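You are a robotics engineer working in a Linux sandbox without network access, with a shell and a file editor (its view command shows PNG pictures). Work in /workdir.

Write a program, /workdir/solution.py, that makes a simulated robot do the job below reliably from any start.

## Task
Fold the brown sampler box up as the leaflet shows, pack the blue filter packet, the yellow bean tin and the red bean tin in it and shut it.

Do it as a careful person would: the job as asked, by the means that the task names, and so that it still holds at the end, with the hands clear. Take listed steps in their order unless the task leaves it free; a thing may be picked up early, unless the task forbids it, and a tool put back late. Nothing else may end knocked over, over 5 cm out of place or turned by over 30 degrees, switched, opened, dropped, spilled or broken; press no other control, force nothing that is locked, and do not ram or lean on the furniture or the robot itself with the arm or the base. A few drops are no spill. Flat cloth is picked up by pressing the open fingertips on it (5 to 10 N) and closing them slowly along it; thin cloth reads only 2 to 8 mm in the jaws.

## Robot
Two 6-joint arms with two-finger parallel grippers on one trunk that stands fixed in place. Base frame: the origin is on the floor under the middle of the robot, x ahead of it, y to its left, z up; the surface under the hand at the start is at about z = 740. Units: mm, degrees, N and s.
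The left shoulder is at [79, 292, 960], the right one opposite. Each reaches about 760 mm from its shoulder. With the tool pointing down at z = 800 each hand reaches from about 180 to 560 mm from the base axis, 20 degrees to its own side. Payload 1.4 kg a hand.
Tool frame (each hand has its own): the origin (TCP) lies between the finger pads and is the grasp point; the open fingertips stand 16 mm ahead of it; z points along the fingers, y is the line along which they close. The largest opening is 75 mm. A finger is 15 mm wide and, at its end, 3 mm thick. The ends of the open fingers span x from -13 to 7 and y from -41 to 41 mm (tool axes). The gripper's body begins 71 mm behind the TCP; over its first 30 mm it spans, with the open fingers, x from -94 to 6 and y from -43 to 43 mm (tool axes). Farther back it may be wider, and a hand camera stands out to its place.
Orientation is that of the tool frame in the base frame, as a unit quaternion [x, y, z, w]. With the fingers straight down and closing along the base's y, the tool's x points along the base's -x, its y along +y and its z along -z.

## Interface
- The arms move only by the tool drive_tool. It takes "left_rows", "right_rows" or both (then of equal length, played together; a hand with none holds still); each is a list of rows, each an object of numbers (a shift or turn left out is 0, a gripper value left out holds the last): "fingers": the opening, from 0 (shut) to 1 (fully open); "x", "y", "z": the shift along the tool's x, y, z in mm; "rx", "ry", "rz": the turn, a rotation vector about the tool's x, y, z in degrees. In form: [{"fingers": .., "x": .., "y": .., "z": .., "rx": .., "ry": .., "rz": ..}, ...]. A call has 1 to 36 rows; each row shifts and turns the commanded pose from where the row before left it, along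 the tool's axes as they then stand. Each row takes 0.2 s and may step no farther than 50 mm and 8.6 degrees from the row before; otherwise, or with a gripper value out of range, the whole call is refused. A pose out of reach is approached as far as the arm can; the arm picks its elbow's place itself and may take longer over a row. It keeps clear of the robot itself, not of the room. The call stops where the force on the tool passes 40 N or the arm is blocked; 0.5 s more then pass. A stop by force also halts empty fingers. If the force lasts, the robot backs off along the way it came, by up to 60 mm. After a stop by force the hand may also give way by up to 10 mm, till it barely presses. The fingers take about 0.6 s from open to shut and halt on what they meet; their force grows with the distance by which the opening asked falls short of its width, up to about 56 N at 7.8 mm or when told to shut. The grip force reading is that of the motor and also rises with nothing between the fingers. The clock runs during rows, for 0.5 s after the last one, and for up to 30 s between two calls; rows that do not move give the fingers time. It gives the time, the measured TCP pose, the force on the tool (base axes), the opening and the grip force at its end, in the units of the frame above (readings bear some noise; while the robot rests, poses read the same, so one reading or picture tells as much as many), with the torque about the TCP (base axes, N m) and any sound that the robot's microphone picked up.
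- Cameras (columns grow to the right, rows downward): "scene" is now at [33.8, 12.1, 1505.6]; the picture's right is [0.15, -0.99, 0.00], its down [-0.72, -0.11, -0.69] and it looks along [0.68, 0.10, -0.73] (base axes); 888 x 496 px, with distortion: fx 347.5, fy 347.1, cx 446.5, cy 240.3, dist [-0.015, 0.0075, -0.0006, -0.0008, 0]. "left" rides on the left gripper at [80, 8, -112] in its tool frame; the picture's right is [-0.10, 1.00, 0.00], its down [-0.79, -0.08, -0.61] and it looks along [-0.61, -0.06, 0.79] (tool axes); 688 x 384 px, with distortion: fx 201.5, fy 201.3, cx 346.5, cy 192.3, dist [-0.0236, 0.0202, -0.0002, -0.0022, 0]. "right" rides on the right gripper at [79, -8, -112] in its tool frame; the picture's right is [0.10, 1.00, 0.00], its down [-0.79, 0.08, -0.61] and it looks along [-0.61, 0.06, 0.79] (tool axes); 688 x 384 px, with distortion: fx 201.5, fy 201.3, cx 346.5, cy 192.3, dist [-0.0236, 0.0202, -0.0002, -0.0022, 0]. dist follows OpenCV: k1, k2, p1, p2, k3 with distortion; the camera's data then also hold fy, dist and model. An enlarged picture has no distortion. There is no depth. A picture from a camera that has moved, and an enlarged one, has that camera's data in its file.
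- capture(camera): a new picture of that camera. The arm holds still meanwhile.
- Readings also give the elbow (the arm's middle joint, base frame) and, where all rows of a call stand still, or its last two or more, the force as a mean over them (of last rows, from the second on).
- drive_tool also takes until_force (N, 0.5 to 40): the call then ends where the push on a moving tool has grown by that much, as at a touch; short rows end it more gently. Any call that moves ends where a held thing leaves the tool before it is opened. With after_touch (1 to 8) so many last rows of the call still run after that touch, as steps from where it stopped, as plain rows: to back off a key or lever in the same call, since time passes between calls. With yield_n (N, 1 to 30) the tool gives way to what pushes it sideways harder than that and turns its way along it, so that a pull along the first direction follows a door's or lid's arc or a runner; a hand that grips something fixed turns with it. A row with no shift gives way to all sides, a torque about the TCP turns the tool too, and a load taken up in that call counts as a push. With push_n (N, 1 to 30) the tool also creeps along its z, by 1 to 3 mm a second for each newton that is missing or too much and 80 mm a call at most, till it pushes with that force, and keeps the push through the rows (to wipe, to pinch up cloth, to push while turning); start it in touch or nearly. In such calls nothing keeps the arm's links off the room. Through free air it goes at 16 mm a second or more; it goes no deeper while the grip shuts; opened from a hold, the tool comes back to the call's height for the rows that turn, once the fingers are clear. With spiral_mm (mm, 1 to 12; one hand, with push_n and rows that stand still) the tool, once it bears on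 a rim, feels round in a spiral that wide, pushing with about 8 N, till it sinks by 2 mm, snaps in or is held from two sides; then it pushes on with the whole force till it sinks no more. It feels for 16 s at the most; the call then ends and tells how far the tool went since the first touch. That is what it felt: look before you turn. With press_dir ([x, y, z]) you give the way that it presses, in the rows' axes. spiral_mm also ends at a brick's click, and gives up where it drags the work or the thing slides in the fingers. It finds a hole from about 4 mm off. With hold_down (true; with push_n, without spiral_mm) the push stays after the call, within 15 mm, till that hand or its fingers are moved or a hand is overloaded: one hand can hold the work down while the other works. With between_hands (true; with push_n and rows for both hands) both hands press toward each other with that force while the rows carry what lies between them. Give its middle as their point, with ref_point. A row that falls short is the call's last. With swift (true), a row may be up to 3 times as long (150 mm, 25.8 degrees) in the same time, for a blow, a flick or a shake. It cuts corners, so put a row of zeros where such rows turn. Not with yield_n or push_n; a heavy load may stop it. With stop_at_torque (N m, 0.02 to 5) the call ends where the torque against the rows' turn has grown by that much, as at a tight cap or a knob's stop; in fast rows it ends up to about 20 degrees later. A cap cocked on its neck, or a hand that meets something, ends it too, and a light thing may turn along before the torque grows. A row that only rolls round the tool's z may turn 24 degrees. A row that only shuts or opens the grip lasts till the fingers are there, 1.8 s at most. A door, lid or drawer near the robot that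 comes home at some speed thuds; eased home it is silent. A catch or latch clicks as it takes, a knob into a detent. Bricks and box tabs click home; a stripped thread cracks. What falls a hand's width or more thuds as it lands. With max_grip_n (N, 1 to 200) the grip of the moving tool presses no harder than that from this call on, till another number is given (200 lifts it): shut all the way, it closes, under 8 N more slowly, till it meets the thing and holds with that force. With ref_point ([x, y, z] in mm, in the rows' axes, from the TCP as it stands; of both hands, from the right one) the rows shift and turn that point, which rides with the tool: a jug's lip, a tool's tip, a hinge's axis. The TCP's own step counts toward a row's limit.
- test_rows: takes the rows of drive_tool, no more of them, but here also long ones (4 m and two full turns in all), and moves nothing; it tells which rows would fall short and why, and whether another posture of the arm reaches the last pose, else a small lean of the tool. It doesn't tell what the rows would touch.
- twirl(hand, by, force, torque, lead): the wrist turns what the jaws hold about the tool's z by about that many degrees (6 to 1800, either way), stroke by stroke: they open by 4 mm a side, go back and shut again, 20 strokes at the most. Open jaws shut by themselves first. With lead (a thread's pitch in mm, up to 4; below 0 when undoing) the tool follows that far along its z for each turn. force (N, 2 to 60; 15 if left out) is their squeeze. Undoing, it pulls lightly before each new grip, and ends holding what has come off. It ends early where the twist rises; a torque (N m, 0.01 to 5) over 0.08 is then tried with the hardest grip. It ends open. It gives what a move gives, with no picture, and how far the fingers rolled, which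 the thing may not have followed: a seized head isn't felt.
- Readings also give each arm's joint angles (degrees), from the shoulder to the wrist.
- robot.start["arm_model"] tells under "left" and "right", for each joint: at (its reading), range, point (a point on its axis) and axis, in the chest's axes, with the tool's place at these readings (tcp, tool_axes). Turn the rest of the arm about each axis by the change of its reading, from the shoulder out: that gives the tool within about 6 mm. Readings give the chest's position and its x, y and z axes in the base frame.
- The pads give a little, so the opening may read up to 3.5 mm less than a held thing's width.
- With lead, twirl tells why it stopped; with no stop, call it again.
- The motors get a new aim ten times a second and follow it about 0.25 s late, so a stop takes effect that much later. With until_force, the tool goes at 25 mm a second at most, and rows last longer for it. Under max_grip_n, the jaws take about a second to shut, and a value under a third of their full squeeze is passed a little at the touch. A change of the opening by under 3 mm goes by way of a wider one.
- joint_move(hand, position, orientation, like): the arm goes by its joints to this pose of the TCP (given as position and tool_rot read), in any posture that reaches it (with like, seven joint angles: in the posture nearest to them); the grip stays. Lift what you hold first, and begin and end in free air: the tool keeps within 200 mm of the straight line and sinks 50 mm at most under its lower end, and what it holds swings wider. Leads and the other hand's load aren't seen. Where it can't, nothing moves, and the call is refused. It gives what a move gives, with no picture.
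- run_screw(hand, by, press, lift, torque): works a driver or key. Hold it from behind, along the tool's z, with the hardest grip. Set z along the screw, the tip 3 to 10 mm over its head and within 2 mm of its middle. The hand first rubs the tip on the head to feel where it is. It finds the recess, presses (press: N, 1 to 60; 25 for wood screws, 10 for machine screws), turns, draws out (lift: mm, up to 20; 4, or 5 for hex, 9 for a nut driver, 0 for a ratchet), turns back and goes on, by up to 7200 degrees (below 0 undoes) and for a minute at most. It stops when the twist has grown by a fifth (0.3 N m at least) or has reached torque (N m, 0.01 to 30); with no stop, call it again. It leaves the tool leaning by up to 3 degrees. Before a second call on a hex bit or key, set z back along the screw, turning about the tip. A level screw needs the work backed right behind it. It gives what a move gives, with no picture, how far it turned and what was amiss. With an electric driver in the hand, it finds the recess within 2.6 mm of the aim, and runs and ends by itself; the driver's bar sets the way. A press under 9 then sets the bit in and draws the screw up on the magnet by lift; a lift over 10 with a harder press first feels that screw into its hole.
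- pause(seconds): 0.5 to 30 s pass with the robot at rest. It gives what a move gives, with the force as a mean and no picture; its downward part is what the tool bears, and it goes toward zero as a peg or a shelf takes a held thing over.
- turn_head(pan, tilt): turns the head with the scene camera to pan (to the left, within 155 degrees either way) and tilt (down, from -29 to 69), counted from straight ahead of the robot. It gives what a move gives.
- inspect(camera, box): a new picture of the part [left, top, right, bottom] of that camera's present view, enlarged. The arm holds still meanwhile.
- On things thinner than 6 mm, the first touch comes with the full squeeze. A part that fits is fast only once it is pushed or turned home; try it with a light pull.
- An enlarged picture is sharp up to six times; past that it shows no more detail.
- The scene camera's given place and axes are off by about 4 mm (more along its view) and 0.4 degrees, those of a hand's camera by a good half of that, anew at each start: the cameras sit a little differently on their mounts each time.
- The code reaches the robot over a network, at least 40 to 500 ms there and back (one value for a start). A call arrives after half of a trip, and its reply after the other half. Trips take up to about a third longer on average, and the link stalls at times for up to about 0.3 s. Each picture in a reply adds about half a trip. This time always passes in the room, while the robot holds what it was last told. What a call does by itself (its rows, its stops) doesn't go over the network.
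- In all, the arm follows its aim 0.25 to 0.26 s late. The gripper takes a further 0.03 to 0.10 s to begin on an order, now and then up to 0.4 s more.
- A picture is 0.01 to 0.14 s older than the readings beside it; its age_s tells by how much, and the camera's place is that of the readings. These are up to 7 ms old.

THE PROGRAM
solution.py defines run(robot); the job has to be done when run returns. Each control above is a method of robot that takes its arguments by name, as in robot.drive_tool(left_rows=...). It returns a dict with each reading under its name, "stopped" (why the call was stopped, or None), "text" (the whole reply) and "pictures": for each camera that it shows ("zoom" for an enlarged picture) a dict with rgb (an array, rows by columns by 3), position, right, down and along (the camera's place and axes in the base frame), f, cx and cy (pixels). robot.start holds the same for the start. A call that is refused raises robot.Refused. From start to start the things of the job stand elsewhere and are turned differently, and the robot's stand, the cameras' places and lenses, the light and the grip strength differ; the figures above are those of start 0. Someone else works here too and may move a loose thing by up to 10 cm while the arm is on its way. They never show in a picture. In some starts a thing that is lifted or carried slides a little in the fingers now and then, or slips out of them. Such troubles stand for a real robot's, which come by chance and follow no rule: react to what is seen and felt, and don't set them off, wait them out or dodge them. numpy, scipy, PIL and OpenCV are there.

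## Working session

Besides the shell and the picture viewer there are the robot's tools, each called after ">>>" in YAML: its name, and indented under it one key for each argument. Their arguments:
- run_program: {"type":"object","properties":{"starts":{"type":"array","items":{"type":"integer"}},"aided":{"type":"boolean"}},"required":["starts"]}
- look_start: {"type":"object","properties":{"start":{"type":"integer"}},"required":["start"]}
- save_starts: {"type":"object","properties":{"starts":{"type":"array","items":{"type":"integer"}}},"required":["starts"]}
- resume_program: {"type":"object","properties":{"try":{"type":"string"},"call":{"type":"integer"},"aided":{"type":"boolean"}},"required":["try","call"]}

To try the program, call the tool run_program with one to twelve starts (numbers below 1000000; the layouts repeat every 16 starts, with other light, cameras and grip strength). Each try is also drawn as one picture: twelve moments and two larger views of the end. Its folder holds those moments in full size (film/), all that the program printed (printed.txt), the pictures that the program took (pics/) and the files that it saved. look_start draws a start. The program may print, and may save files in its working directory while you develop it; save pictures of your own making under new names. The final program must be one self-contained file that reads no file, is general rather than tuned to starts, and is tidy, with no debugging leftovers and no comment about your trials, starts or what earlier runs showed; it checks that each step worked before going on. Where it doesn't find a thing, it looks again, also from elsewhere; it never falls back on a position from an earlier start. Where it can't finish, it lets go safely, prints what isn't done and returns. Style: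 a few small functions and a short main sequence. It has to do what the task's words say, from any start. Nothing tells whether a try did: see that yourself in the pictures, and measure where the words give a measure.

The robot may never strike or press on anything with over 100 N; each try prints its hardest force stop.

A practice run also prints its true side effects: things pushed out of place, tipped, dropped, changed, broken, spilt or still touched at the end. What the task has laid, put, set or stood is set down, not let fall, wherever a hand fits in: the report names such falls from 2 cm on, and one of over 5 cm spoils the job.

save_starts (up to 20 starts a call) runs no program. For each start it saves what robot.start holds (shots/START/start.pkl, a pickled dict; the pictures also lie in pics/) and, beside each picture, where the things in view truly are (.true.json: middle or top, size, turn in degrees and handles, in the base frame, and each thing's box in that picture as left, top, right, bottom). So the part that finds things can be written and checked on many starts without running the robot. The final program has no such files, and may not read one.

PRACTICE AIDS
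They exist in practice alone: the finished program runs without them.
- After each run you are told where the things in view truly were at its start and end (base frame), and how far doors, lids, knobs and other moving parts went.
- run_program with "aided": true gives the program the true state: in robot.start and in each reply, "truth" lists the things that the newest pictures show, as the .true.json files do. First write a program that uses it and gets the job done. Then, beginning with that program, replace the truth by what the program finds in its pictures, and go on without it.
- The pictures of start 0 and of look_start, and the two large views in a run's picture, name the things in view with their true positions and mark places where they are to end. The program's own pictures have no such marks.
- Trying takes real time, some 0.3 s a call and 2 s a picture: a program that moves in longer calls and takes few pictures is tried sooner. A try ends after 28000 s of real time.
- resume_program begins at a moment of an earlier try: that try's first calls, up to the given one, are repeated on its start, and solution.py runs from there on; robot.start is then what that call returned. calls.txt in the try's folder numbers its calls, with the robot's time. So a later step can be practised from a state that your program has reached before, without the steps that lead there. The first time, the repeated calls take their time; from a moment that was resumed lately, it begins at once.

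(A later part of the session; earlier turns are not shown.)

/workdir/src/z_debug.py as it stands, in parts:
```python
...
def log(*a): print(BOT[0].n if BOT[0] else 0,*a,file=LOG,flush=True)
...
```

```bash
cd /workdir; for s in 3 12; do echo == $s; ./lidlog runs/052_start$s "STEP lifting the lid" | grep -v -e '\.pick' -e '\.put' -e GOOD | cut -c1-190; done; echo == 1; ./lidlog runs/052_start1 "STEP lifting the lid"
```

```text
== 3
412 STEP lifting the lid flap 0 t 665 real 1225 cpu 30
416 SEE r nwi=93 fwi=94 F=52 T=53 I=63 | [393.8 27.1] 2 moved [ 0. -0. 0.]
417 .pinch:13 r tip [ -20.2 -330.2 10.4] e [-0.2 -0.1 1.9] 0.3 F [-1 0 1] w 74.9
418 .pinch:14 r tip [ -21. -330.2 -0.6] e [-1. -0. 1.] 0.3 F [-2 0 0] w 74.9
419 .pinch:14 r tip [ -19.1 -330.6 -0.2] e [ 0.9 -0.5 3.3] 0.4 F [ 3 -1 5] w 74.8
420 .pinch:14 r tip [ -19.7 -330.2 -0.7] e [ 0.3 -0.1 4.9] 0.4 F [1 0 7] w 74.8
421 .pinch:14 r tip [ -17.9 -332. 0.3] e [ 2.1 -1.9 0.9] 0.7 F [ 2 -1 26] w 74.9
422 .pinch:15 r tip [ -17.9 -331.8 0.1] e [ 2.1 -1.7 0.8] 0.6 F [ 2 -1 24] w 69.6
423 .pinch:25 r tip [ -18.3 -320. 15.2] e [ 1.7 3.9 -2.7] 1.5 F [ 0 1 22] w 53.5
424 .pinch:26 r tip [ -19.2 -321.2 70.4] e [ 0.8 -1.2 -0.9] 0.4 F [4 0 0] w 74.8
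426 SEE r nwi=93 fwi=94 F=52 T=53 I=63 flap=6 | [393.7 24. ] 2 moved [-0.2 -3.1 0.1]
426 STEP lifting the lid flap 1 t 686 real 1257 cpu 30
428 .pinch:13 r tip [ -20.2 -331.3 10.6] e [-0.2 -1.4 2.2] 0.6 F [-1 1 2] w 74.8
429 .pinch:14 r tip [ -19.4 -331.6 -0. ] e [ 0.6 -1.6 1.5] 0.5 F [0 0 1] w 74.8
430 .pinch:14 r tip [ -19.7 -331.5 -1.7] e [ 0.3 -1.5 1.9] 0.6 F [0 0 5] w 74.8
431 .pinch:14 r tip [ -18.9 -331.2 -1. ] e [ 1.1 -1.2 4.6] 0.5 F [0 0 8] w 74.8
432 .pinch:14 r tip [ -17.1 -331.3 0.2] e [ 2.9 -1.4 1.2] 0.8 F [ 1 0 27] w 74.7
433 .pinch:15 r tip [ -17. -331.4 0.1] e [ 3. -1.5 1.1] 0.7 F [ 1 -1 25] w 69.6
434 .pinch:25 r tip [ -17. -320.6 18.3] e [ 3. -0. -1.] 0.8 F [ 0 0 21] w 55.0
435 .pinch:26 r tip [ -20.4 -319.2 69.2] e [-0.4 0.5 -2.1] 0.3 F [ 0 0 -2] w 75.0
437 SEE r nwi=93 fwi=94 F=52 T=53 I=63 flap=28 | [392.9 27.1] 2 moved [-0.6 3.2 -0.1]
440 .clamp:16 r tip [ -19.3 -341.4 8.9] e [ 0.7 -2.4 1.7] 0.3 F [-1 0 1] w 48.1
441 .clamp:17 r tip [ -18.1 -340.9 11.6] e [ 1.9 -1.9 4.5] 0.3 F [ 1 -3 7] w 14.5
442 .clamp:19 r tip [ -19.9 -313.9 29.5] e [ 0.1 2.6 -0.5] 0.8 F [-2 0 0] w 2.6
443 .clamp:20 r tip [ -19.9 -313.9 29.5] e [ 0.1 2.6 -0.5] 0.9 F [0 0 0] w 2.1
444 .fold:11 r tip [ -19.9 -313.9 29.1] e [0.1 2.6 2.1] 0.9 F [0 0 3] w 2.1
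446 SEE r nwi=93 fwi=94 F=52 T=53 I=63 flap=88 | [391.7 33.1] 2 moved [-1. 6. 0.1]
453 .hold:10 l tip [ -1.5 -169.7 5.1] e [-1.5 1.1 0.1] 0.7 F [ 0 0 25] w 0.0
454 .fold:15 r tip [ -19.3 -319. 29.9] e [ 0.7 -2.5 -0.6] 0.8 F [ 2 -1 -2] w 27.6
455 .fold:17 r tip [ -19.3 -272.5 7.2] e [0.7 1.4 0.3] 0.7 F [1 0 4] w 28.1
457 .fold:20 r tip [ -21.1 -316.8 88.7] e [-1.1 -0.3 -1.8] 0.2 F [-1 0 -1] w 28.1
459 SEE r nwi=93 fwi=94 F=52 T=53 I=63 flap=101 | [391.7 33.1] 2 moved [0. 0. 0.]
459 STEP lifting the lid 0 t 737 real 1343 cpu 31
469 .hold:10 l tip [-0.6 38.9 1. ] e [-0.6 0.3 -0.3] 0.2 F [ 1 1 23] w 0.0
471 SEE r nwi=93 fwi=94 F=49 T=53 I=63 flap=101 | [391.6 33.1] 2 moved [-0.1 -0. 0. ]
472 .lift_lid:9 r tip [ -83.2 -254. 21.2] e [-1.2 0.6 -0.1] 0.2 F [ 0 -1 1] w 2.1
473 .lift_lid:12 r tip [ -83.2 -171.3 143.3] e [-1.2 -0.8 -1.2] 1.0 F [-3 -4 -2] w 2.1
475 .lift_lid:14 r tip [ -82. -227.5 92.5] e [-0. 0.6 0.1] 0.3 F [-1 0 0] w 2.1
476 .lift_lid:15 r tip [ -82.1 -243.3 179. ] e [-0.1 0.3 -1. ] 0.5 F [ 0 0 -1] w 23.8
478 SEE r nwi=90 fwi=94 F=49 T=53 I=63 B=16 L=-1 flap=101 | [391.7 35.2] 2 moved [ 0.1 2.1 -0.1]
478 STEP raising the back wall 0 t 766 real 1393 cpu 31
480 SEE r nwi=90 fwi=94 F=49 T=53 I=63 B=16 L=-1 flap=101 | [391.6 33.1] 2 moved [-0.2 -2. 0.1]
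481 .push_lid:6 r tip [ 0.2 -337.8 33.2] e [0.2 0.2 2.3] 0.2 F [-1 1 2] w 0.0
482 .push_lid:7 r tip [ -0.4 -58.1 192.6] e [-0.4 0.9 -0.2] 0.5 F [-6 -4 -2] w 0.0
484 SEE l nwi=90 fwi=94 F=49 T=53 I=63 B=90 L=14 flap=101 | [391.6 33.1] 2 moved [ 0. -0. 0.]
486 .raise_back:6 r tip [ -0.9 -270.3 205.2] e [-0.9 -1.7 -1.5] 0.6 F [-1 1 -2] w 0.0
488 SEE r nwi=90 fwi=94 F=49 T=53 I=63 B=40 flap=101 | [391.6 32.9] 2 moved [-0. -0.2 0. ]
488 STEP packing the blue filter packet 0 t 794 real 1445 cpu 32
500 STEP packing the yellow bean tin 0 t 815 real 1474 cpu 32
510 STEP packing the red bean tin 0 t 831 real 1498 cpu 33
520 STEP shutting the lid 0 t 848 real 1523 cpu 33
530 .hold:10 l tip [ 1.1 81.2 54.7] e [ 1.1 -2.4 -0.1] 1.1 F [ 2 -1 7] w 0.3
532 .push_lid:6 r tip [ 0.3 -295.7 114.7] e [ 0.3 -0.5 0.8] 0.5 F [-1 1 0] w 0.0
533 .push_lid:7 r tip [ -2.6 -25.2 179.7] e [-2.6 -1.1 0.1] 0.7 F [-5 -5 -1] w 0.0
535 SEE l nwi=90 fwi=94 F=44 T=55 I=68 B=90 L=28 flap=101 | [391.8 33.9] 2 moved [-0. 0.1 -0. ]
536 .shut_lid:6 r tip [ -1.8 30. 129.6] e [-1.8 0.2 1.2] 0.5 F [3 1 2] w 0.0
538 SEE l nwi=90 fwi=94 F=44 T=55 I=68 B=90 L=58 flap=101 | [391.8 33.9] 2 moved [-0. 0. 0.]
540 .shut_lid:20 r tip [ 0.4 47. 98.2] e [ 0.4 -0.9 17. ] 1.2 F [ 4 -3 19] w 0.0
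542 SEE l nwi=90 fwi=94 F=41 T=55 I=69 B=90 L=73 flap=101 | [391.8 33.9] 2 moved [-0. 0. 0.]
543 TEXT ['stopped in row 6 (right hand): the force on the tool passed its limit at 44 N (the readings are from after the stop); the commanded pose is
543 .shut_lid:22 r tip [-2.8 49.1 95.6] e [0. 0. 0.] 0.0 F [ 0 -2 10] w 0.3
543 TROUBLE stopped in row 6 (right hand): the force on the tool passed its limit at 44 N (the readings are from after the stop); the commanded pose i
550 SEE r nwi=90 fwi=94 F=42 T=50 I=64 B=45 L=38 flap=94 | [391.8 33.9] 2 moved [-0. 0. 0.]
550 GIVEUP shutting the lid
== 12
422 STEP lifting the lid flap 0 t 761 real 1325 cpu 28
426 SEE r nwi=92 fwi=96 T=80 I=99 | [423.2 27. ] 5 moved [ 0.2 -0. -0. ]
427 .pinch:13 r tip [ -20.1 -330.2 10.5] e [-0.1 -0.1 2. ] 0.5 F [ 0 -1 1] w 74.9
428 .pinch:14 r tip [ -19.7 -330.4 0. ] e [ 0.3 -0.3 1.6] 0.5 F [0 0 1] w 74.9
429 .pinch:14 r tip [ -20.6 -330.2 -1.6] e [-0.6 -0.1 2. ] 0.4 F [ 0 -1 1] w 74.9
430 .pinch:14 r tip [ -20.5 -330.4 -2.7] e [-0.5 -0.2 2.9] 0.4 F [-1 0 3] w 74.9
431 .pinch:14 r tip [ -20.6 -330.6 -2.6] e [-0.6 -0.5 4.9] 0.3 F [-3 0 6] w 74.8
432 .pinch:14 r tip [ -17.4 -331.6 -0.8] e [ 2.6 -1.5 1.8] 0.6 F [ 0 0 28] w 74.8
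433 .pinch:15 r tip [ -18. -331.2 -1.3] e [ 2. -1.1 1.4] 0.4 F [ 1 0 25] w 68.6
434 .pinch:25 r tip [ -17.9 -319.4 13.3] e [ 2.1 4. -3.1] 1.2 F [-1 2 21] w 50.3
435 .pinch:26 r tip [ -20.6 -321. 68.3] e [-0.6 -1. -1.6] 0.6 F [ 1 -1 -1] w 75.2
437 SEE r nwi=92 fwi=96 T=80 I=99 flap=13 | [423.1 23. ] 5 moved [-0.4 -4. 0.1]
437 STEP lifting the lid flap 1 t 786 real 1359 cpu 29
439 .pinch:13 r tip [ -19.5 -329.9 11.7] e [ 0.5 -0.9 3.3] 0.4 F [0 0 1] w 75.2
440 .pinch:14 r tip [ -20.2 -330.1 -0.3] e [-0.2 -1.1 1.2] 0.3 F [-2 0 1] w 75.2
441 .pinch:14 r tip [ -19.7 -329.7 -1.9] e [ 0.3 -0.7 1.7] 0.2 F [0 0 2] w 75.2
442 .pinch:14 r tip [ -20.3 -330.3 -3. ] e [-0.3 -1.3 2.6] 0.3 F [-1 -1 3] w 75.2
443 .pinch:14 r tip [ -19.5 -330.7 -2.2] e [ 0.5 -1.7 5.4] 0.3 F [0 0 8] w 75.2
444 .pinch:14 r tip [ -16.8 -330.4 -1.1] e [ 3.2 -1.4 1.1] 0.9 F [ 2 0 25] w 75.2
445 .pinch:15 r tip [ -16.9 -330.2 -1.1] e [ 3.1 -1.1 1.1] 1.0 F [ 2 0 23] w 67.4
446 .pinch:25 r tip [ -17.4 -319.3 17.4] e [ 2.6 -0.5 0.4] 1.1 F [ 0 1 22] w 55.5
447 .pinch:26 r tip [ -20.2 -320.2 68.6] e [-0.2 -0.7 -1.5] 0.6 F [ 1 1 -1] w 74.9
449 SEE r nwi=92 fwi=96 T=80 I=99 flap=32 | [422.8 21. ] 5 moved [-0.5 -2. -0.1]
452 .clamp:16 r tip [ -19.7 -338.7 9.1] e [ 0.3 -2.2 2. ] 0.3 F [0 0 1] w 48.0
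453 .clamp:17 r tip [ -19.8 -332.4 17.4] e [ 0.2 4.2 10.4] 1.9 F [-2 -1 13] w 8.7
454 .clamp:19 r tip [ -19.7 -314.3 26.4] e [ 0.3 2.2 -0.2] 0.5 F [2 0 0] w 2.3
455 .clamp:20 r tip [ -19.9 -314.6 26.3] e [ 0.1 1.9 -0.3] 0.6 F [ 0 0 -1] w 2.0
456 .fold:11 r tip [ -19.8 -314.3 25.3] e [0.2 2.2 1.6] 0.6 F [0 0 1] w 2.0
458 SEE r nwi=92 fwi=96 T=80 I=99 flap=88 | [420.9 25.9] 5 moved [-1.4 5.1 0.4]
465 .hold:10 l tip [ -1.1 -169.5 3.2] e [-1.1 1.3 1. ] 0.3 F [-1 2 27] w 0.0
466 .fold:15 r tip [ -19.8 -317.3 29.5] e [ 0.2 -0.8 -1. ] 0.3 F [-1 -2 -2] w 28.2
467 .fold:17 r tip [ -20. -281.5 22.2] e [ 0. 2.6 -1.8] 0.4 F [-3 -4 2] w 28.2
468 .fold:20 r tip [ -20.5 -318.5 89.1] e [-0.5 -2. -1.4] 0.7 F [ 0 0 -2] w 28.1
470 SEE r nwi=92 fwi=96 T=80 I=99 flap=67 | [421.1 25.2] 5 moved [ 0.1 -0.7 -0.1]
470 STEP lifting the lid 0 t 835 real 1445 cpu 30
480 .hold:10 l tip [-1. 38.9 1.5] e [-1. 0.3 -0. ] 0.2 F [ 0 1 24] w 0.0
482 SEE r nwi=92 fwi=96 T=80 I=99 flap=67 | [421.1 25.3] 5 moved [0. 0.1 0. ]
483 .lift_lid:9 r tip [ -82.6 -254.9 22.8] e [-0.6 -0.3 1.3] 0.4 F [ 0 -1 3] w 2.1
484 .lift_lid:12 r tip [ -81. -171.5 144. ] e [ 1. -0.9 -0.4] 0.8 F [-2 -1 -1] w 2.1
486 .lift_lid:14 r tip [ -81.1 -228.3 93.5] e [ 0.9 -0.2 1.1] 0.2 F [0 0 1] w 2.1
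487 .lift_lid:15 r tip [ -81.5 -243.7 178.9] e [ 0.5 -0. -1.1] 0.4 F [ 1 0 -1] w 24.1
489 SEE r nwi=90 fwi=96 T=80 I=99 B=15 L=-2 flap=67 | [421.1 26.8] 5 moved [0.1 1.6 0. ]
489 STEP raising the back wall 0 t 866 real 1498 cpu 30
491 SEE r nwi=90 fwi=96 T=80 I=99 B=13 L=-3 flap=67 | [421. 25.2] 5 moved [-0.2 -1.6 -0.1]
492 .push_lid:6 r tip [ 0.8 -340.1 24.9] e [ 0.8 -0. 2.1] 0.4 F [-1 1 1] w 0.1
493 .push_lid:7 r tip [ -1.2 -57.6 192.5] e [-1.2 1.4 -0.3] 0.3 F [-7 -2 -2] w 0.1
495 SEE l nwi=90 fwi=96 T=80 I=99 B=90 L=14 flap=67 | [421. 25.5] 5 moved [ 0. 0.2 -0. ]
497 .raise_back:6 r tip [ -1.8 -270. 205.9] e [-1.8 -1.4 -0.9] 0.4 F [-5 0 -2] w 0.1
499 SEE r nwi=90 fwi=96 T=81 I=99 B=40 flap=67 | [421. 25.2] 5 moved [-0. -0.2 0. ]
499 STEP packing the blue filter packet 0 t 897 real 1558 cpu 31
511 STEP packing the yellow bean tin 0 t 919 real 1589 cpu 31
521 STEP packing the red bean tin 0 t 937 real 1613 cpu 32
531 STEP shutting the lid 0 t 956 real 1640 cpu 32
539 .hold:10 l tip [-0.1 83.9 56.3] e [-0.1 0.3 0.2] 0.1 F [ 2 1 11] w 0.2
541 .push_lid:6 r tip [ -2.2 -296. 115.9] e [-2.2 -1. 1.8] 0.2 F [0 0 1] w 0.1
542 .push_lid:7 r tip [ -1.4 -25.4 179.5] e [-1.4 -1.3 -0. ] 0.5 F [-6 -4 0] w 0.1
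544 SEE l nwi=90 fwi=96 T=81 I=98 B=90 L=27 flap=67 | [421.3 25.2] 5 moved [-0.1 0. -0.1]
545 .shut_lid:6 r tip [ -2.3 12.6 141.6] e [ -2.3 -17.3 13.2] 2.1 F [ -2 -11 12] w 0.1
547 SEE l nwi=91 fwi=94 T=81 I=98 B=86 L=64 flap=3 | [421.8 7.5] 8 moved [ -1. -17.7 3. ]
550 .shut_lid:12 r tip [ -0.3 41. 106.6] e [-0.3 0. 1. ] 0.4 F [0 0 2] w 0.1
551 .shut_lid:13 l tip [ 0. 80.7 89.7] e [0. 0.6 2.8] 0.2 F [1 1 2] w 0.2
553 SEE l nwi=91 fwi=94 T=81 I=98 B=86 L=75 flap=-2 | [426.3 -9.2] 8 moved [ 2.1 -17.1 -0.3]
554 .shut_lid:15 l tip [-0.4 75.3 73.2] e [-0.4 -2.2 2.4] 0.7 F [3 1 0] w 0.2
554 .shut_lid:15 r tip [-0.8 44. 81.8] e [-0.8 -3.5 -2. ] 0.6 F [ 0 -1 2] w 0.1
556 SEE l nwi=91 fwi=94 T=81 I=98 B=87 L=83 flap=-26 | [432. -33.7] 8 moved [ 2.4 -25. -0.1]
557 .shut_lid:18 l tip [ 7.1 171.7 117.2] e [ 0.4 -0.2 -3.6] 0.3 F [ 2 0 -1] w 0.2
559 SEE l nwi=91 fwi=94 T=81 I=98 B=87 L=82 flap=-3 | [432. -33.7] 8 moved [0. 0. 0.]
560 .shut_lid:22 r tip [ 0.7 46.8 54.6] e [ 0.7 -3.7 -1.3] 0.7 F [-4 -2 8] w 0.1
562 SEE l nwi=91 fwi=94 T=81 I=98 B=88 L=92 flap=-20 | [432. -34.4] 8 moved [-0.1 -0.7 0. ]
564 .shut_lid:25 r tip [ -0.6 49.4 123.6] e [-0.6 -1.1 -2.3] 0.3 F [ 1 0 -1] w 0.1
566 SEE r nwi=91 fwi=94 T=81 I=98 B=85 L=69 flap=-3 | [432. -34.4] 8 moved [ 0. 0. -0.]
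569 SEE l nwi=91 fwi=94 T=81 I=98 B=85 L=69 flap=-3 | [432. -34.4] 8 moved [ 0. 0. -0.]
569 GIVEUP shutting the lid
== 1
459 STEP lifting the lid flap 0 t 711 real 1338 cpu 29
463 SEE r nwi=92 fwi=92 T=80 I=99 | [425.3 27.7] -0 moved [ 0. -0. -0.]
464 .pinch:13 r tip [ -19.7 -330.1 10.1] e [0.3 0. 1.7] 0.3 F [0 0 2] w 75.1
465 .pinch:14 r tip [ -19.9 -330.7 -0.2] e [ 0.1 -0.6 1.3] 0.2 F [-1 0 2] w 75.1
466 .pinch:14 r tip [ -20. -330.8 -1.8] e [-0. -0.7 1.7] 0.2 F [0 0 1] w 75.1
467 .pinch:14 r tip [ -19.4 -330.5 -2. ] e [ 0.6 -0.3 3.6] 0.3 F [1 0 5] w 75.1
468 .pinch:14 r tip [ -17.7 -331.6 -1.4] e [ 2.3 -1.5 0.6] 0.8 F [ 0 0 24] w 74.5
469 .pinch:15 r tip [ -17.5 -331.7 -1.3] e [ 2.5 -1.6 0.7] 0.7 F [ 0 0 25] w 68.8
470 .pinch:25 r tip [ -18.3 -316.8 10.4] e [ 1.7 7.1 -5.8] 2.1 F [-1 1 19] w 42.3
471 .pinch:26 r tip [ -21. -320.6 68.4] e [-1. -0.2 -1.3] 0.3 F [ 3 0 -2] w 74.6
473 SEE r nwi=92 fwi=92 T=80 I=99 flap=8 | [425.2 22.5] -0 moved [-0.1 -5.1 0. ]
473 STEP lifting the lid flap 1 t 732 real 1373 cpu 29
475 .pinch:13 r tip [ -20. -330.8 9.2] e [-0. -1.1 0.7] 0.5 F [0 0 3] w 74.6
476 .pinch:14 r tip [ -20.5 -330.5 0.3] e [-0.5 -0.8 1.9] 0.5 F [0 0 0] w 74.6
477 .pinch:14 r tip [ -20.9 -330.9 -2.4] e [-0.9 -1.2 1.1] 0.4 F [-2 1 1] w 74.6
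478 .pinch:14 r tip [ -20.9 -330.7 -2.6] e [-0.9 -1. 2.9] 0.4 F [-2 -1 3] w 74.6
479 .pinch:14 r tip [ -20.3 -330.7 -2.2] e [-0.3 -1. 5.4] 0.5 F [-3 0 10] w 74.5
480 .pinch:14 r tip [ -17.9 -331.3 -1.4] e [ 2.1 -1.6 0.8] 0.9 F [ 2 0 23] w 74.5
481 .pinch:15 r tip [ -17.7 -331.4 -1.3] e [ 2.3 -1.7 0.9] 0.8 F [ 2 0 24] w 68.6
482 .pinch:25 r tip [ -19.5 -321. 16. ] e [ 0.5 -0.7 -1.4] 0.3 F [-1 -3 15] w 55.1
483 .pinch:26 r tip [ -20.7 -320.2 68.5] e [-0.7 -0.1 -1.2] 0.3 F [-1 1 -1] w 75.1
485 SEE r nwi=92 fwi=92 T=80 I=99 flap=29 | [425.2 26.2] -0 moved [-0. 3.6 -0. ]
488 .clamp:16 r tip [ -19.3 -339.8 8.5] e [ 0.7 -1.4 1.3] 0.5 F [-1 0 2] w 48.0
489 .clamp:17 r tip [ -18. -338.7 11.6] e [ 2. -0.3 4.4] 0.5 F [ 1 -3 9] w 13.5
490 .clamp:19 r tip [ -20.2 -314.1 28.7] e [-0.2 2.4 -0.5] 1.0 F [4 0 0] w 2.6
491 .clamp:20 r tip [ -20. -313.6 29.2] e [0. 2.9 0. ] 1.0 F [3 0 0] w 1.8
492 .fold:11 r tip [ -20.3 -313.6 27.8] e [-0.3 2.9 1.6] 1.0 F [1 1 4] w 1.8
494 SEE r nwi=92 fwi=92 T=80 I=99 flap=88 | [425.3 32.3] -0 moved [ 0.1 6.1 -0.2]
501 .hold:10 l tip [ -0. -169.6 5.5] e [-0. 1.1 2. ] 0.1 F [ 1 2 27] w 0.0
502 .fold:15 r tip [ -19.8 -318.7 28.9] e [ 0.2 -2.2 -1.6] 0.6 F [ 3 0 -2] w 27.9
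503 .fold:17 r tip [ -20.1 -274.9 10. ] e [-0.1 -0.1 -0.3] 0.2 F [-1 -1 4] w 27.6
504 .fold:20 r tip [ -19.9 -317.9 89.1] e [ 0.1 -1.4 -1.4] 0.5 F [ 0 0 -2] w 27.6
506 SEE r nwi=92 fwi=92 T=80 I=99 flap=80 | [425.4 31.5] -0 moved [ 0.1 -0.8 -0. ]
506 STEP lifting the lid 0 t 773 real 1447 cpu 30
516 .hold:10 l tip [-0. 39.5 1.2] e [-0. 0.8 0.8] 0.3 F [-1 2 26] w 0.0
518 SEE r nwi=92 fwi=92 T=80 I=99 flap=80 | [425.4 31.5] -0 moved [ 0.1 -0. -0. ]
519 .lift_lid:9 r tip [ -82.3 -256.5 21.6] e [-0.3 -1.9 0.1] 0.5 F [-1 1 2] w 1.8
520 .lift_lid:12 r tip [ -83.1 -178.4 144. ] e [-1.1 -7.8 -0.4] 1.9 F [-3 -5 -5] w 1.8
522 .lift_lid:14 r tip [ -82.1 -228.2 90.8] e [-0.1 -0. -1.6] 0.5 F [ 1 2 -4] w 1.8
523 .lift_lid:15 r tip [ -82.7 -243.8 179. ] e [-0.7 -0.2 -1. ] 0.5 F [ 0 0 -2] w 24.1
525 SEE r nwi=90 fwi=92 T=80 I=99 B=3 L=8 flap=80 | [425.3 32.4] -1 moved [-0.2 0.9 -0.4]
525 STEP lifting the lid 1 t 801 real 1499 cpu 30
528 SEE r nwi=90 fwi=92 T=80 I=99 B=3 L=8 flap=80 | [425.3 32.1] -1 moved [-0. -0.3 0.1]
529 .lift_lid:9 r tip [ -81.8 -248.6 44.8] e [0.2 0.1 0. ] 0.1 F [-2 0 0] w 2.0
530 .lift_lid:12 r tip [ -83.1 -178.2 144.3] e [-1.1 -7.7 -0.1] 1.9 F [-3 -6 -6] w 2.0
532 .lift_lid:14 r tip [ -82. -227.6 91.4] e [ 0. 0.5 -1. ] 0.4 F [ 2 3 -4] w 2.0
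533 .lift_lid:15 r tip [ -82.6 -245. 178.8] e [-0.6 -1.4 -1.2] 0.3 F [ 1 1 -2] w 24.2
535 SEE r nwi=90 fwi=92 T=80 I=99 B=10 L=10 flap=80 | [425.3 32.4] -1 moved [ 0.1 0.3 -0.4]
535 STEP lifting the lid 2 t 817 real 1535 cpu 30
538 SEE r nwi=90 fwi=92 T=80 I=99 B=10 L=9 flap=80 | [425.3 32.4] -1 moved [0. 0. 0.]
539 .lift_lid:9 r tip [ -81.9 -240.9 65.6] e [0.1 0.2 0.1] 0.3 F [ 1 -1 2] w 2.1
540 .lift_lid:12 r tip [ -83.4 -179.1 142.9] e [-1.4 -8.5 -1.6] 2.0 F [-3 -6 -5] w 2.1
542 .lift_lid:14 r tip [ -81.7 -228.3 91.5] e [ 0.3 -0.2 -0.9] 0.2 F [ 4 3 -3] w 2.1
543 .lift_lid:15 r tip [ -82.3 -245.2 178.4] e [-0.3 -1.6 -1.6] 0.5 F [ 0 0 -3] w 24.0
545 SEE r nwi=90 fwi=92 T=80 I=99 B=14 L=8 flap=80 | [424.7 32.1] -1 moved [-0.6 -0.3 -0.4]
545 STEP raising the back wall 0 t 834 real 1572 cpu 31
547 SEE r nwi=90 fwi=92 T=80 I=99 B=13 L=9 flap=80 | [424.7 32.1] -1 moved [0. 0. 0.]
548 .push_lid:6 r tip [ 0.2 -332.9 49.7] e [ 0.2 -0.7 2. ] 0.2 F [0 0 2] w 0.0
549 .push_lid:7 r tip [ -0.7 -54.7 193.6] e [-0.7 4.2 0.8] 1.1 F [-6 -2 -1] w 0.0
551 SEE l nwi=90 fwi=92 T=80 I=99 B=10 L=21 flap=80 | [424.8 32.2] -1 moved [0.1 0.1 0.1]
553 .raise_back:6 r tip [ 0.2 -269.5 204. ] e [ 0.2 -1. -2.8] 0.6 F [ 0 0 -3] w 0.0
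555 SEE r nwi=90 fwi=92 T=80 I=99 B=10 L=21 flap=80 | [424.8 32. ] -1 moved [ 0. -0.2 0. ]
555 STEP raising the back wall 1 t 862 real 1623 cpu 31
557 SEE r nwi=90 fwi=92 T=80 I=99 B=10 L=21 flap=80 | [424.7 32.1] -1 moved [-0.1 0.1 -0.1]
558 .push_lid:6 r tip [ 0.1 -322.3 70.1] e [ 0.1 -1.5 1.1] 0.4 F [-1 0 1] w 0.0
559 .push_lid:7 r tip [ -0.3 -41.8 189.5] e [-0.3 3.3 0.8] 1.1 F [-6 -3 -3] w 0.0
561 SEE l nwi=90 fwi=92 T=80 I=99 B=11 L=23 flap=80 | [424.8 32. ] -1 moved [ 0.1 -0.1 0.1]
563 .raise_back:6 r tip [ -0. -270.6 205.3] e [-0. -2. -1.5] 0.6 F [3 1 0] w 0.0
565 SEE r nwi=90 fwi=92 T=80 I=99 B=11 L=23 flap=77 | [424.8 31.8] -1 moved [ 0. -0.2 -0. ]
565 GIVEUP raising the back wall
```

```bash
cd /workdir; cat > summ.py <<'E'
import sys,re,glob
KEY={"near wall":"nw","far wall":"fw","inner wall":"I","far front ear":"ffe","near front ear":"nfe","near back ear":"nbe","far back ear":"fbe","near wing":"nwi","far wing":"fwi","lid flap":"flap"}
for d in sorted(glob.glob("runs/%s_start*"%sys.argv[1]),key=lambda d:int(d.split("start")[1])):
    if len(sys.argv)>2 and d.split("start")[1] not in sys.argv[2:]: continue
    out=[];cur=None;A={}
    def close():
        if cur:
            w=cur[0];k=[v for n,v in KEY.items() if w.endswith(n)];g=lambda k:A.get(k,0)
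            if w.startswith("lifting") and k: t="^%s%d"%(k[0],g(k[0])+(g("T") if k[0]=="I" else 0))
            elif k: t="%s=%d"%(k[0],g(k[0]))
            elif "front" in w: t="F%d/%d/%d"%(g("F"),g("T"),g("I"))
            elif "lid" in w or "back" in w: t="%s:B%d/L%d/f%d"%(w[:4],g("B"),g("L"),g("flap"))
            else: t=w[:4]+("-"+w.split()[2][0] if w[:4] in("sett","pack") else "")
            if not(w.startswith("folding") and cur[2]): out.append(t+cur[1])
    for l in open(d+"/log.txt"):
        if " SEE " in l: A={k:int(v) for k,v in re.findall(r"(\w+)=(-?\d+)",l.split("|")[0])}
        m=re.search(r"STEP (.*) (\d+) t (\d+)",l)
        if m:
            if cur and m[1].startswith("lifting") and m[2]=="0" and cur[0].startswith("folding") and cur[0][8:]==m[1][8:]: cur[2]=True;fold=cur[0]
            close();cur=[m[1],"",False]
        if ".clamp:" in l and cur and cur[0].startswith("lifting"): close();cur=[cur[0].replace("lifting","folding"),"",False]
        if "TROUBLE" in l and cur: cur[1]+="!(%s)"%re.sub(r"stopped in row \d+ |the ","",l.split("TROUBLE ")[1])[:26].strip()
        if "GIVEUP" in l and cur: cur[1]+=" GIVEUP"
    close();print(d.split("_")[1]," ".join(out))
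E
python3 summ.py 052
```

```text
start0 sett-y sett-b sett-r plac ^nw9 ^nw23 nw=47 nw=82 ^fw15 ^fw27 fw=88 ^I6 ^I11 ^I15 ^I18 ffe=85 nfe=86 F57/81/12 F57/81/12!((left hand): force on tool) F89/75/96 nbe=85 fbe=89 movi ^nwi0 ^nwi16 ^nwi32 nwi=66 nwi=93 ^fwi7 ^fwi26 fwi=94 ^flap16 ^flap29 flap=100 lift:B16/L-1/f100 rais:B40/L0/f100 pack-b pack-y pack-r shut:B85/L69/f99 GIVEUP
start1 sett-y sett-b sett-r plac ^nw0!((right hand): force on too) ^nw15 ^nw28 nw=47 plac nw=87 ^fw16 ^fw29 fw=90 ^I6 ^I14 ^I21 ffe=86 nfe=86 F90/79/100 nbe=76 fbe=89 movi ^nwi0 ^nwi0 ^nwi17 ^nwi33 nwi=92 ^fwi10 ^fwi30 fwi=92 ^flap8 ^flap29 flap=80 lift:B3/L8/f80 lift:B10/L10/f80 lift:B14/L8/f80 rais:B10/L21/f80 rais:B11/L23/f77 GIVEUP
start2 sett-y sett-r sett-b plac ^nw10 ^nw24 nw=48 nw=82 ^fw16 ^fw29 fw=88 ^I6 ^I13 ^I19 ffe=87 nfe=84 F52/31/71 F52/32/71 F52/32/71!((left hand): force on tool) F52/32/72 GIVEUP
start3 sett-r sett-y sett-b plac ^nw15 ^nw28 nw=48 nw=88 ^fw17 ^fw30 fw=90 ^I7 ^I15 ^I24 ffe=86 nfe=86 F90/70/109 nbe=87 fbe=89 movi ^nwi4 ^nwi8 ^nwi28 nwi=94 ^fwi14 ^fwi32 fwi=94 ^flap6 ^flap28 flap=101 lift:B16/L-1/f101 rais:B40/L0/f101 pack-b pack-y pack-r shut:B45/L38/f94!((right hand): force on too) GIVEUP
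start4 sett-y sett-b sett-r plac ^nw4 ^nw17 ^nw26 nw=47 nw=87 ^fw17 ^fw31 fw=88 ^I0!((right hand): force on too) ^I1 ^I1!((right hand): force on too) ^I1!((right hand): force on too) ^I1!((right hand): force on too) ^I1!((right hand): force on too) ^I1!((right hand): force on too) ^I1 GIVEUP
start6 sett-y sett-r sett-b sett-b plac ^nw15 ^nw28 nw=47 nw=88 ^fw16 ^fw29 fw=90 ^I8 ^I16 ^I24 ffe=87 nfe=85 F90/81/98 nbe=83 fbe=89 movi ^nwi0!((right hand): force on too) ^nwi11 ^nwi11!((right hand): force on too) ^nwi30 nwi=81 ^fwi19 ^fwi34 fwi=81 ^flap21 ^flap36 flap=77 lift:B14/L-2/f77 rais:B39/L0/f77 pack-b pack-y!((left hand): force on tool) pack-y pack-r shut:B37/L16/f77!((right hand): force on too) GIVEUP
start8 sett-r sett-y!(yellow bean tin is not in) sett-y sett-b plac ^nw4 ^nw5 ^nw21 ^nw31 nw=48 nw=85 ^fw16 ^fw29 fw=88 ^I7 ^I13 ^I18 ffe=-14 ffe=81 nfe=87 F96/7/13 F96/7/13 F96/7/13 F96/7/13 GIVEUP
start9 sett-b sett-r sett-y plac ^nw0 ^nw0 ^nw13 ^nw23 nw=48 nw=87 ^fw16 ^fw30 fw=88 ^I8 ^I12 ^I17 ffe=84 nfe=86 F90/80/99 nbe=86 fbe=89 movi ^nwi0!((right hand): force on too) ^nwi19 ^nwi33 nwi=56 nwi=93 ^fwi8 ^fwi28 fwi=93 ^flap12 ^flap31 flap=77 lift:B15/L-2/f77 rais:B40/L0/f77 pack-b pack-y pack-r shut:B87/L65/f77 GIVEUP
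start10 sett-y sett-b sett-r plac ^fw0 ^fw0 ^fw0 ^fw8 ^fw23 fw=48 ^nw8 ^nw20 ^nw31 nw=31!(near wall is not in finger) nw=85 fw=88 ^I5 ^I12 ^I16 ^I22 ffe=85 nfe=85 F52/33/68 F52/33/71 F52/33/72 F52/33/72 GIVEUP
start11 sett-r sett-b sett-b!(blue filter packet is not) sett-b sett-b plac ^nw3 ^nw10 ^nw18 ^nw20 ^nw24 nw=24!(near wall is not in finger) plac!((right hand): force on too) plac ^nw43 nw=49 nw=88 ^fw16 ^fw28 fw=90 ^I1 ^I2 ^I7 ^I15 ^I21 ffe=87 nfe=87 F90/80/99 nbe=85 fbe=89 movi ^nwi16 ^nwi32 nwi=94 ^fwi10 ^fwi29 fwi=95 ^flap20 ^flap33 flap=81 lift:B15/L-1/f81 rais:B40/L0/f81 pack-b pack-y pack-r!(red bean tin is not in fin) pack-r shut:B88/L94/f85
start12 sett-y sett-r sett-b plac ^nw17 ^nw29 nw=48 nw=87 ^fw17 ^fw31 fw=89 ^I7 ^I16 ^I25 ffe=87 nfe=85 F90/80/99 nbe=84 fbe=89 movi ^nwi20 ^nwi33 nwi=93 ^fwi13 ^fwi13 ^fwi31 fwi=96 ^flap13 ^flap32 flap=67 lift:B15/L-2/f67 rais:B40/L0/f67 pack-b pack-y pack-r shut:B85/L69/f-3 GIVEUP
start14 sett-y sett-r sett-b plac ^nw4 ^nw20 ^nw31 nw=46 nw=86 ^fw16 ^fw30 fw=88 ^I7 ^I14 ^I20 ffe=87 nfe=86 F90/78/101 nbe=83 fbe=89 movi ^nwi0!((right hand): force on too) ^nwi5 ^nwi26 nwi=66 nwi=94 ^fwi10 ^fwi29 fwi=91 ^flap9 ^flap29 flap=78 lift:B17/L-1/f78 rais:B40/L0/f78 pack-b pack-y pack-r shut:B47/L43/f70!((right hand): force on too) GIVEUP
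```

```bash
cd /workdir; g() { awk '/STEP/{f=0} /STEP locking the front wall '$2'/{f=1} f' runs/052_start$1/log.txt | grep -e roll_front -e raise_front -e SEE -e TEXT | grep -v 'roll_front:7' | awk '/\.roll_front:8/{l=$0;next} {if(l){print l;l=""} print}' | sed 's/nw=.*fbe=[0-9-]* //; s/ g [0-9.]*$//; s/  */ /g; s/^[0-9]* //; s/_front//; s/ l tip//; s/\[ /[/g' | cut -c1-110; }; for s in 12 2 10 8; do echo == $s; g $s 0; done; grep -h CAL runs/052_start{12,2,10,8}/log.txt | grep left
```

```text
== 12
SEE l T=3 I=22 | [398.3 -93.3] 1 moved [0. 0. 0.]
.roll:8 [0. 213.1 -2.4] e [0. -0.5 2.3] 0.3 F [-1 2 6] w 0.1
.raise:7 [-0.8 172.8 41.1] e [-0.8 3. -4.8] 1.0 F [0 1 -2] w 0.1
.raise:11 [-0.6 96.8 54.6] e [-0.6 1.7 -0.9] 0.3 F [-2 3 3] w 20.1
.raise:13 [-1. 89.2 53.3] e [-1. 3.2 -0.3] 0.7 F [-3 9 9] w 20.4
.raise:14 [-0.4 89.3 54.3] e [-0.4 -1.9 1.7] 1.2 F [-1 4 5] w 20.8
.roll:11 [-0.5 87.5 52.3] e [-0.5 -0.8 3.9] 1.0 F [-1 5 15] w 20.9
.roll:12 [-0.4 84.8 47.8] e [-0.4 -1.6 6.9] 2.0 F [-2 8 22] w 21.1
.roll:13 [0.1 72.6 21.7] e [0.1 -3.2 0.2] 1.0 F [1 -2 3] w 38.0
.roll:15 [2.3 78.9 18. ] e [2.3 -3.6 4.7] 1.0 F [2 -1 6] w 23.6
.roll:16 [0.8 84. 17.9] e [0.8 -4. 2.5] 1.0 F [3 -4 3] w 9.2
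.roll:17 [1. 85.5 17.2] e [1. -2.5 1.9] 0.7 F [3 -3 2] w 8.6
TEXT ['heard: click, click']
.roll:18 [0.9 86.1 15.5] e [0.9 -1.9 3.1] 0.6 F [-2 2 10] w 9.5
.roll:19 [-0.3 88.4 16.3] e [-0.3 0.4 -2.1] 0.4 F [2 -2 -1] w 28.7
.roll:20 [-0.8 91.5 90.5] e [-0.8 0.5 -2.8] 0.5 F [1 0 -1] w 45.4
SEE l F=90 T=80 I=99 | [398.3 -93.3] 1 moved [0. 0. 0.]
== 2
SEE l T=4 I=15 | [397.4 -108.6] 1 moved [0. 0. 0.]
.roll:8 [0.5 213.6 -2. ] e [0.5 0. 2.7] 0.4 F [-2 3 6] w 0.0
.raise:7 [-1.5 177.2 44.9] e [-1.5 2.3 -4.8] 0.9 F [2 2 -1] w 0.0
.raise:11 [-0.5 97.6 54.7] e [-0.5 2.6 -1.2] 0.5 F [-2 3 2] w 20.0
.raise:13 [-0.9 89.8 53.3] e [-0.9 3.8 -0.7] 0.6 F [-4 10 10] w 19.9
.raise:14 [0.6 91. 54.5] e [0.6 -0.2 1.5] 0.9 F [1 5 7] w 20.6
.roll:11 [0.6 87.9 52. ] e [0.6 -0.4 3.2] 0.7 F [0 5 16] w 20.8
.roll:12 [0.2 87.1 49.3] e [0.2 0.6 8. ] 2.2 F [-2 15 26] w 21.1
.roll:13 [3.9 71.6 45.5] e [3.9 -4.2 23.9] 2.0 F [-2 6 28] w 37.3
TEXT ['stopped in row 4 (left hand): the held thing left the tool; the commanded pose is now the measured one'
TEXT ['stopped in row 1 (left hand): the held thing left the tool; the commanded pose is now the measured one'
.roll:15 [3.3 79.4 16.9] e [3.3 -3.1 3.4] 1.1 F [2 -3 3] w 22.0
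TEXT ['stopped in row 3 (left hand): the held thing left the tool; the commanded pose is now the measured one'
.roll:16 [3.6 85. 15.4] e [3.6 -3. -0.1] 1.0 F [-2 2 0] w 11.6
.roll:17 [3.6 86.2 15.3] e [3.6 -1.8 -0.2] 0.8 F [0 -2 0] w 8.5
.roll:18 [3.4 85.7 15.7] e [3.4 -2.3 3.2] 0.9 F [-3 1 8] w 8.5
.roll:19 [3.1 82.9 17.9] e [3.1 -5.1 -0.5] 1.4 F [0 -2 -1] w 28.7
.roll:20 [-1.4 90.4 91.9] e [-1.4 -0.6 -1.6] 0.5 F [-2 3 -1] w 45.7
SEE l F=52 T=31 I=71 | [396.4 -110.3] 1 moved [-1. -1.6 -0. ]
== 10
SEE l T=5 I=17 | [377.4 -116.8] -2 moved [-0. 0.2 -0. ]
.roll:8 [-0.6 212.3 -1.7] e [-0.6 -1.2 5. ] 1.0 F [-2 3 6] w 0.1
.raise:7 [-0.2 174.1 44.9] e [-0.2 1.8 -3.2] 1.0 F [0 2 -5] w 0.1
.raise:11 [-0.7 95.5 54.9] e [-0.7 0.4 -1.2] 0.3 F [-4 4 4] w 19.8
.raise:13 [-0.1 89.5 53.9] e [-0.1 3.5 -0.3] 0.4 F [0 7 6] w 20.0
.raise:14 [0. 90.7 53.9] e [0. -0.5 0.7] 1.2 F [-1 3 4] w 19.8
.roll:11 [1.4 88.2 53.8] e [1.4 -0.1 4.8] 1.2 F [0 6 18] w 20.3
.roll:12 [1.2 86. 49.5] e [1.2 -0.5 8. ] 2.0 F [-1 8 21] w 21.3
.roll:13 [1.7 73.2 24.3] e [1.7 -2.6 2.6] 0.8 F [2 -1 2] w 38.2
.roll:15 [2.1 80.6 16.4] e [2.1 -1.9 2.8] 0.5 F [1 -1 3] w 23.4
TEXT ['stopped in row 3 (left hand): the held thing left the tool; the commanded pose is now the measured one'
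.roll:16 [2.3 86.6 15.9] e [2.3 -1.4 0.4] 0.5 F [1 -2 1] w 9.5
.roll:17 [2.4 86.9 15.8] e [2.4 -1.1 0.3] 0.6 F [-1 1 0] w 8.3
.roll:18 [3.6 86. 17.1] e [3.6 -2. 4.5] 0.7 F [0 -1 11] w 8.6
.roll:19 [1.8 83.5 16. ] e [1.8 -4.5 -2.5] 0.7 F [1 -2 -1] w 27.9
.roll:20 [-1.1 91. 90.4] e [-1.1 0. -3.1] 0.8 F [0 -1 -1] w 44.9
SEE l F=52 T=33 I=68 | [377.8 -116.6] -2 moved [0.4 0.2 -0.1]
== 8
SEE l T=6 I=12 | [422.8 -115.3] -1 moved [-0. 0. -0.]
.roll:8 [-0.1 212.4 -2.5] e [-0.1 -1.1 4.2] 1.0 F [-3 2 6] w 0.0
.raise:7 [-1.4 177.6 44.6] e [-1.4 2.1 -4.9] 0.9 F [0 -1 -2] w 0.0
.raise:11 [-0.8 98.2 52.7] e [-0.8 3.2 -2.6] 0.9 F [-4 3 2] w 20.0
.raise:13 [-0.3 90.8 52.4] e [-0.3 4.7 -0.9] 1.1 F [-2 10 10] w 19.9
.raise:14 [-0.6 90.1 51.9] e [-0.6 -1.1 -0.4] 0.8 F [1 3 3] w 19.9
.roll:11 [1. 90.4 49.9] e [1. 2.1 1.7] 0.8 F [0 5 16] w 20.2
.roll:12 [-0.2 88.7 42.7] e [-0.2 2.2 2.1] 0.7 F [-1 5 17] w 21.1
.roll:13 [0.9 78.4 43.3] e [0.9 2.6 21.9] 1.0 F [-3 6 24] w 37.8
.roll:15 [3.6 66.6 37.9] e [3.6 -15.9 24.6] 4.2 F [-2 1 24] w 23.0
.roll:16 [2.7 60.1 35.7] e [2.7 -27.9 20.5] 6.4 F [-2 -3 18] w 12.0
.roll:17 [1. 88.7 17.7] e [1. 0.7 2.4] 0.6 F [0 2 3] w 0.0
.roll:18 [-4.7 93.7 7.5] e [-4.7 5.7 -4.7] 1.4 F [-4 4 2] w 0.0
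.roll:19 [-4.4 102.7 15.1] e [-4.4 14.7 -3.1] 3.4 F [-3 6 0] w 27.7
.roll:20 [0.3 94.3 90.2] e [0.3 3.3 -3. ] 1.1 F [3 -1 0] w 44.9
SEE l F=96 T=7 I=13 | [422.8 -115.8] -1 moved [0. -0.5 -0. ]
28 CAL left [ 0.6 -0.7  0.4  3.6  1.8  4.1 16.3 -0.5 -5.3 -1.8 -1.1 -0.  -0.1 -0.1 -0. ] [0.9 0.6 0.7 0.8 1.  0.8]
30 CAL left [ 0.1 -0.5  0.3  1.2  0.9 -1.2  5.9 -3.7 -3.5 -1.6 -1.7 -2.4 -0.1 -0.1  0. ] [0.9 1.6 9.3 3.2 3.3 2.4]
28 CAL left [-0.4 -1.2  0.4 -0.7 -0.7 -0.2 -2.4 -3.3 -5.2  3.3 -0.8 -2.4 -0.   0.   0. ] [1.  0.8 0.8 1.2 1.1 0.8]
28 CAL left [ -0.   -1.2  -0.4   4.7   0.5  -1.2  16.3  -1.8 -10.9  -0.9  -0.8   0.2  -0.2  -0.3   0. ] [0.4 0.4 0.6 0.9 0.9 0.8]
```

```bash
cd /workdir; for d in runs/052_start* runs/051_start{3,12,15}; do echo -n "${d#runs/} "; awk '/STEP locking the front wall 0/{f=1} f&&/SEE/{print; exit}' $d/log.txt | sed 's/.*SEE . //; s/|.*//' | tr '\n' ' '; awk '/STEP locking the front wall 0/{f=1} f&&/roll_front:12/{printf "%s", $0; exit}' $d/log.txt | sed 's/.*tip//; s/ w .*//; s/  */ /g' | tr '\n' ' '; awk '/STEP locking the front wall 0/{f=1} /STEP/&&!/locking the front wall 0/{f=0} f&&/heard/{printf "%s", $0}' $d/log.txt | sed 's/.*heard://' | tr '\n' ' '; python3 summ.py ${d:5:3} ${d#*start} | grep -o ' F[0-9/]*' | head -1; done; grep -n -e SEE runs/052_start3/log.txt | sed 's/|.*//' | awk '/F=/' | head -14 | cut -c1-110; grep -e STEP -e heard runs/052_start3/log.txt | tail -22 | head -14
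```

```text
052_start0 nw=82 fw=88 nfe=86 ffe=85 fbe=-13 T=9 I=9   [ 0.1 80.7 50.4] e [ 0.1 -5.8 9.4] 3.0 F [-1 5 19] F57/81/12
052_start1 nw=87 fw=90 nfe=86 ffe=86 nbe=-12 fbe=-23 T=6 I=15   [-0.5 84.3 41.7] e [-0.5 -2.2 3.7] 1.4 F [-1 4 15] F90/79/100
052_start10 nw=86 fw=88 nfe=85 ffe=85 nbe=-8 fbe=-13 T=5 I=17   [ 1.2 86. 49.5] e [ 1.2 -0.5 8. ] 2.0 F [-1 8 21] F52/33/68
052_start11 nw=88 fw=91 nfe=87 ffe=87 nbe=-14 fbe=-24 T=7 I=14   [-0.5 85.1 42. ] e [-0.5 -1.4 3.1] 1.3 F [ 1 2 13] click, click'] F90/80/99
052_start12 nw=87 fw=90 nfe=85 ffe=87 nbe=-12 fbe=-20 T=3 I=22   [-0.4 84.8 47.8] e [-0.4 -1.6 6.9] 2.0 F [-2 8 22] click, click'] F90/80/99
052_start14 nw=87 fw=88 nfe=86 ffe=87 nbe=-11 fbe=-13 T=5 I=15   [ 2.1 86.9 49.9] e [2.1 0.4 8. ] 2.0 F [ 0 10 23] F90/78/101
052_start2 nw=82 fw=88 nfe=84 ffe=87 fbe=-13 T=4 I=15   [ 0.2 87.1 49.3] e [0.2 0.6 8. ] 2.2 F [-2 15 26] F52/31/71
052_start3 nw=88 fw=91 nfe=86 ffe=86 nbe=-14 fbe=-25 T=5 I=19   [-0.1 84.3 39.9] e [-0.1 -2.1 0.5] 1.3 F [ 0 0 13] F90/70/109
052_start4 052_start6 nw=88 fw=90 nfe=85 ffe=87 nbe=-14 fbe=-23 T=6 I=18   [ 0.1 84.6 40.1] e [ 0.1 -1.9 3.4] 1.3 F [ 0 0 13] click, click'] F90/81/98
052_start8 nw=86 fw=86 nfe=87 ffe=81 nbe=-8 fbe=-13 T=6 I=12   [-0.2 88.7 42.7] e [-0.2 2.2 2.1] 0.7 F [-1 5 17] F96/7/13
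052_start9 nw=87 fw=88 nfe=86 ffe=84 nbe=-12 fbe=-14 T=10 I=7   [ 0.7 85.5 49. ] e [ 0.7 -1. 5.3] 1.7 F [-2 7 19] click, click'] F90/80/99
051_start3 nw=88 fw=91 nfe=84 ffe=87 nbe=-16 fbe=-25 T=4 I=17   [ 1.3 84.7 47.9] e [ 1.3 -1.8 8.4] 2.2 F [ 0 10 22] F90/74/105
051_start12 nw=88 fw=91 nfe=85 ffe=86 nbe=-13 fbe=-26 T=6 I=16   [-0.2 84.7 42.4] e [-0.2 -1.8 2.5] 1.1 F [ 0 2 13] click, click'] F90/80/99
051_start15 nw=88 fw=88 nfe=85 ffe=87 nbe=-13 fbe=-14 I=20   [-0.1 86.7 48.6] e [-0.1 0.2 6.8] 2.3 F [-2 9 20] F90/76/103
229:276   SEE l nw=88 fw=88 nfe=90 ffe=90 nbe=-14 fbe=-25 F=90 T=70 I=109 
234:282   SEE r nw=88 fw=88 nfe=90 ffe=90 nbe=-14 fbe=-25 F=90 T=71 I=109 
242:292   SEE r nw=91 fw=88 nfe=90 ffe=90 nbe=87 fbe=-25 F=90 T=71 I=109 
244:294   SEE r nw=91 fw=88 nfe=90 ffe=90 nbe=87 fbe=-25 F=90 T=71 I=109 
251:303   SEE r nw=91 fw=91 nfe=90 ffe=90 nbe=87 fbe=89 F=90 T=71 I=109 
257:309   SEE l nw=88 fw=91 nfe=86 ffe=88 nbe=86 fbe=89 F=52 T=54 I=63 
261:313   SEE r nw=88 fw=91 nfe=86 ffe=88 nbe=86 fbe=89 F=52 T=54 I=63 
269:322   SEE r nw=88 fw=91 nfe=86 ffe=88 nbe=86 fbe=89 nwi=4 F=52 T=54 I=63 
278:332   SEE r nw=88 fw=91 nfe=86 ffe=88 nbe=86 fbe=89 nwi=8 F=52 T=54 I=63 
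287:342   SEE r nw=88 fw=91 nfe=86 ffe=88 nbe=86 fbe=89 nwi=28 F=52 T=54 I=63 
289:345   SEE r nw=88 fw=91 nfe=86 ffe=88 nbe=86 fbe=89 nwi=28 F=52 T=54 I=63 
295:352   SEE r nw=88 fw=91 nfe=86 ffe=88 nbe=86 fbe=89 nwi=88 fwi=1 F=52 T=54 I=63 
305:365   SEE r nw=88 fw=91 nfe=86 ffe=88 nbe=86 fbe=89 nwi=94 fwi=1 F=52 T=54 I=63 
309:369   SEE r nw=88 fw=91 nfe=86 ffe=88 nbe=86 fbe=89 nwi=94 fwi=1 F=52 T=54 I=63 
225 STEP folding the far front ear 0 t 357 real 677 cpu 25
242 STEP folding the near front ear 0 t 394 real 734 cpu 25
253 STEP locking the front wall 0 t 420 real 782 cpu 25
276 STEP folding the near back ear 0 t 452 real 842 cpu 26
292 STEP folding the far back ear 0 t 488 real 914 cpu 27
303 STEP moving the tray 0 t 516 real 970 cpu 27
309 STEP folding the near wing 0 t 524 real 987 cpu 27
309 STEP lifting the near wing 0 t 524 real 987 cpu 27
322 STEP lifting the near wing 1 t 542 real 1015 cpu 27
332 STEP lifting the near wing 2 t 558 real 1040 cpu 28
365 STEP folding the far wing 0 t 601 real 1116 cpu 29
365 STEP lifting the far wing 0 t 601 real 1116 cpu 29
379 STEP lifting the far wing 1 t 622 real 1148 cpu 29
412 STEP folding the lid flap 0 t 665 real 1225 cpu 30
```

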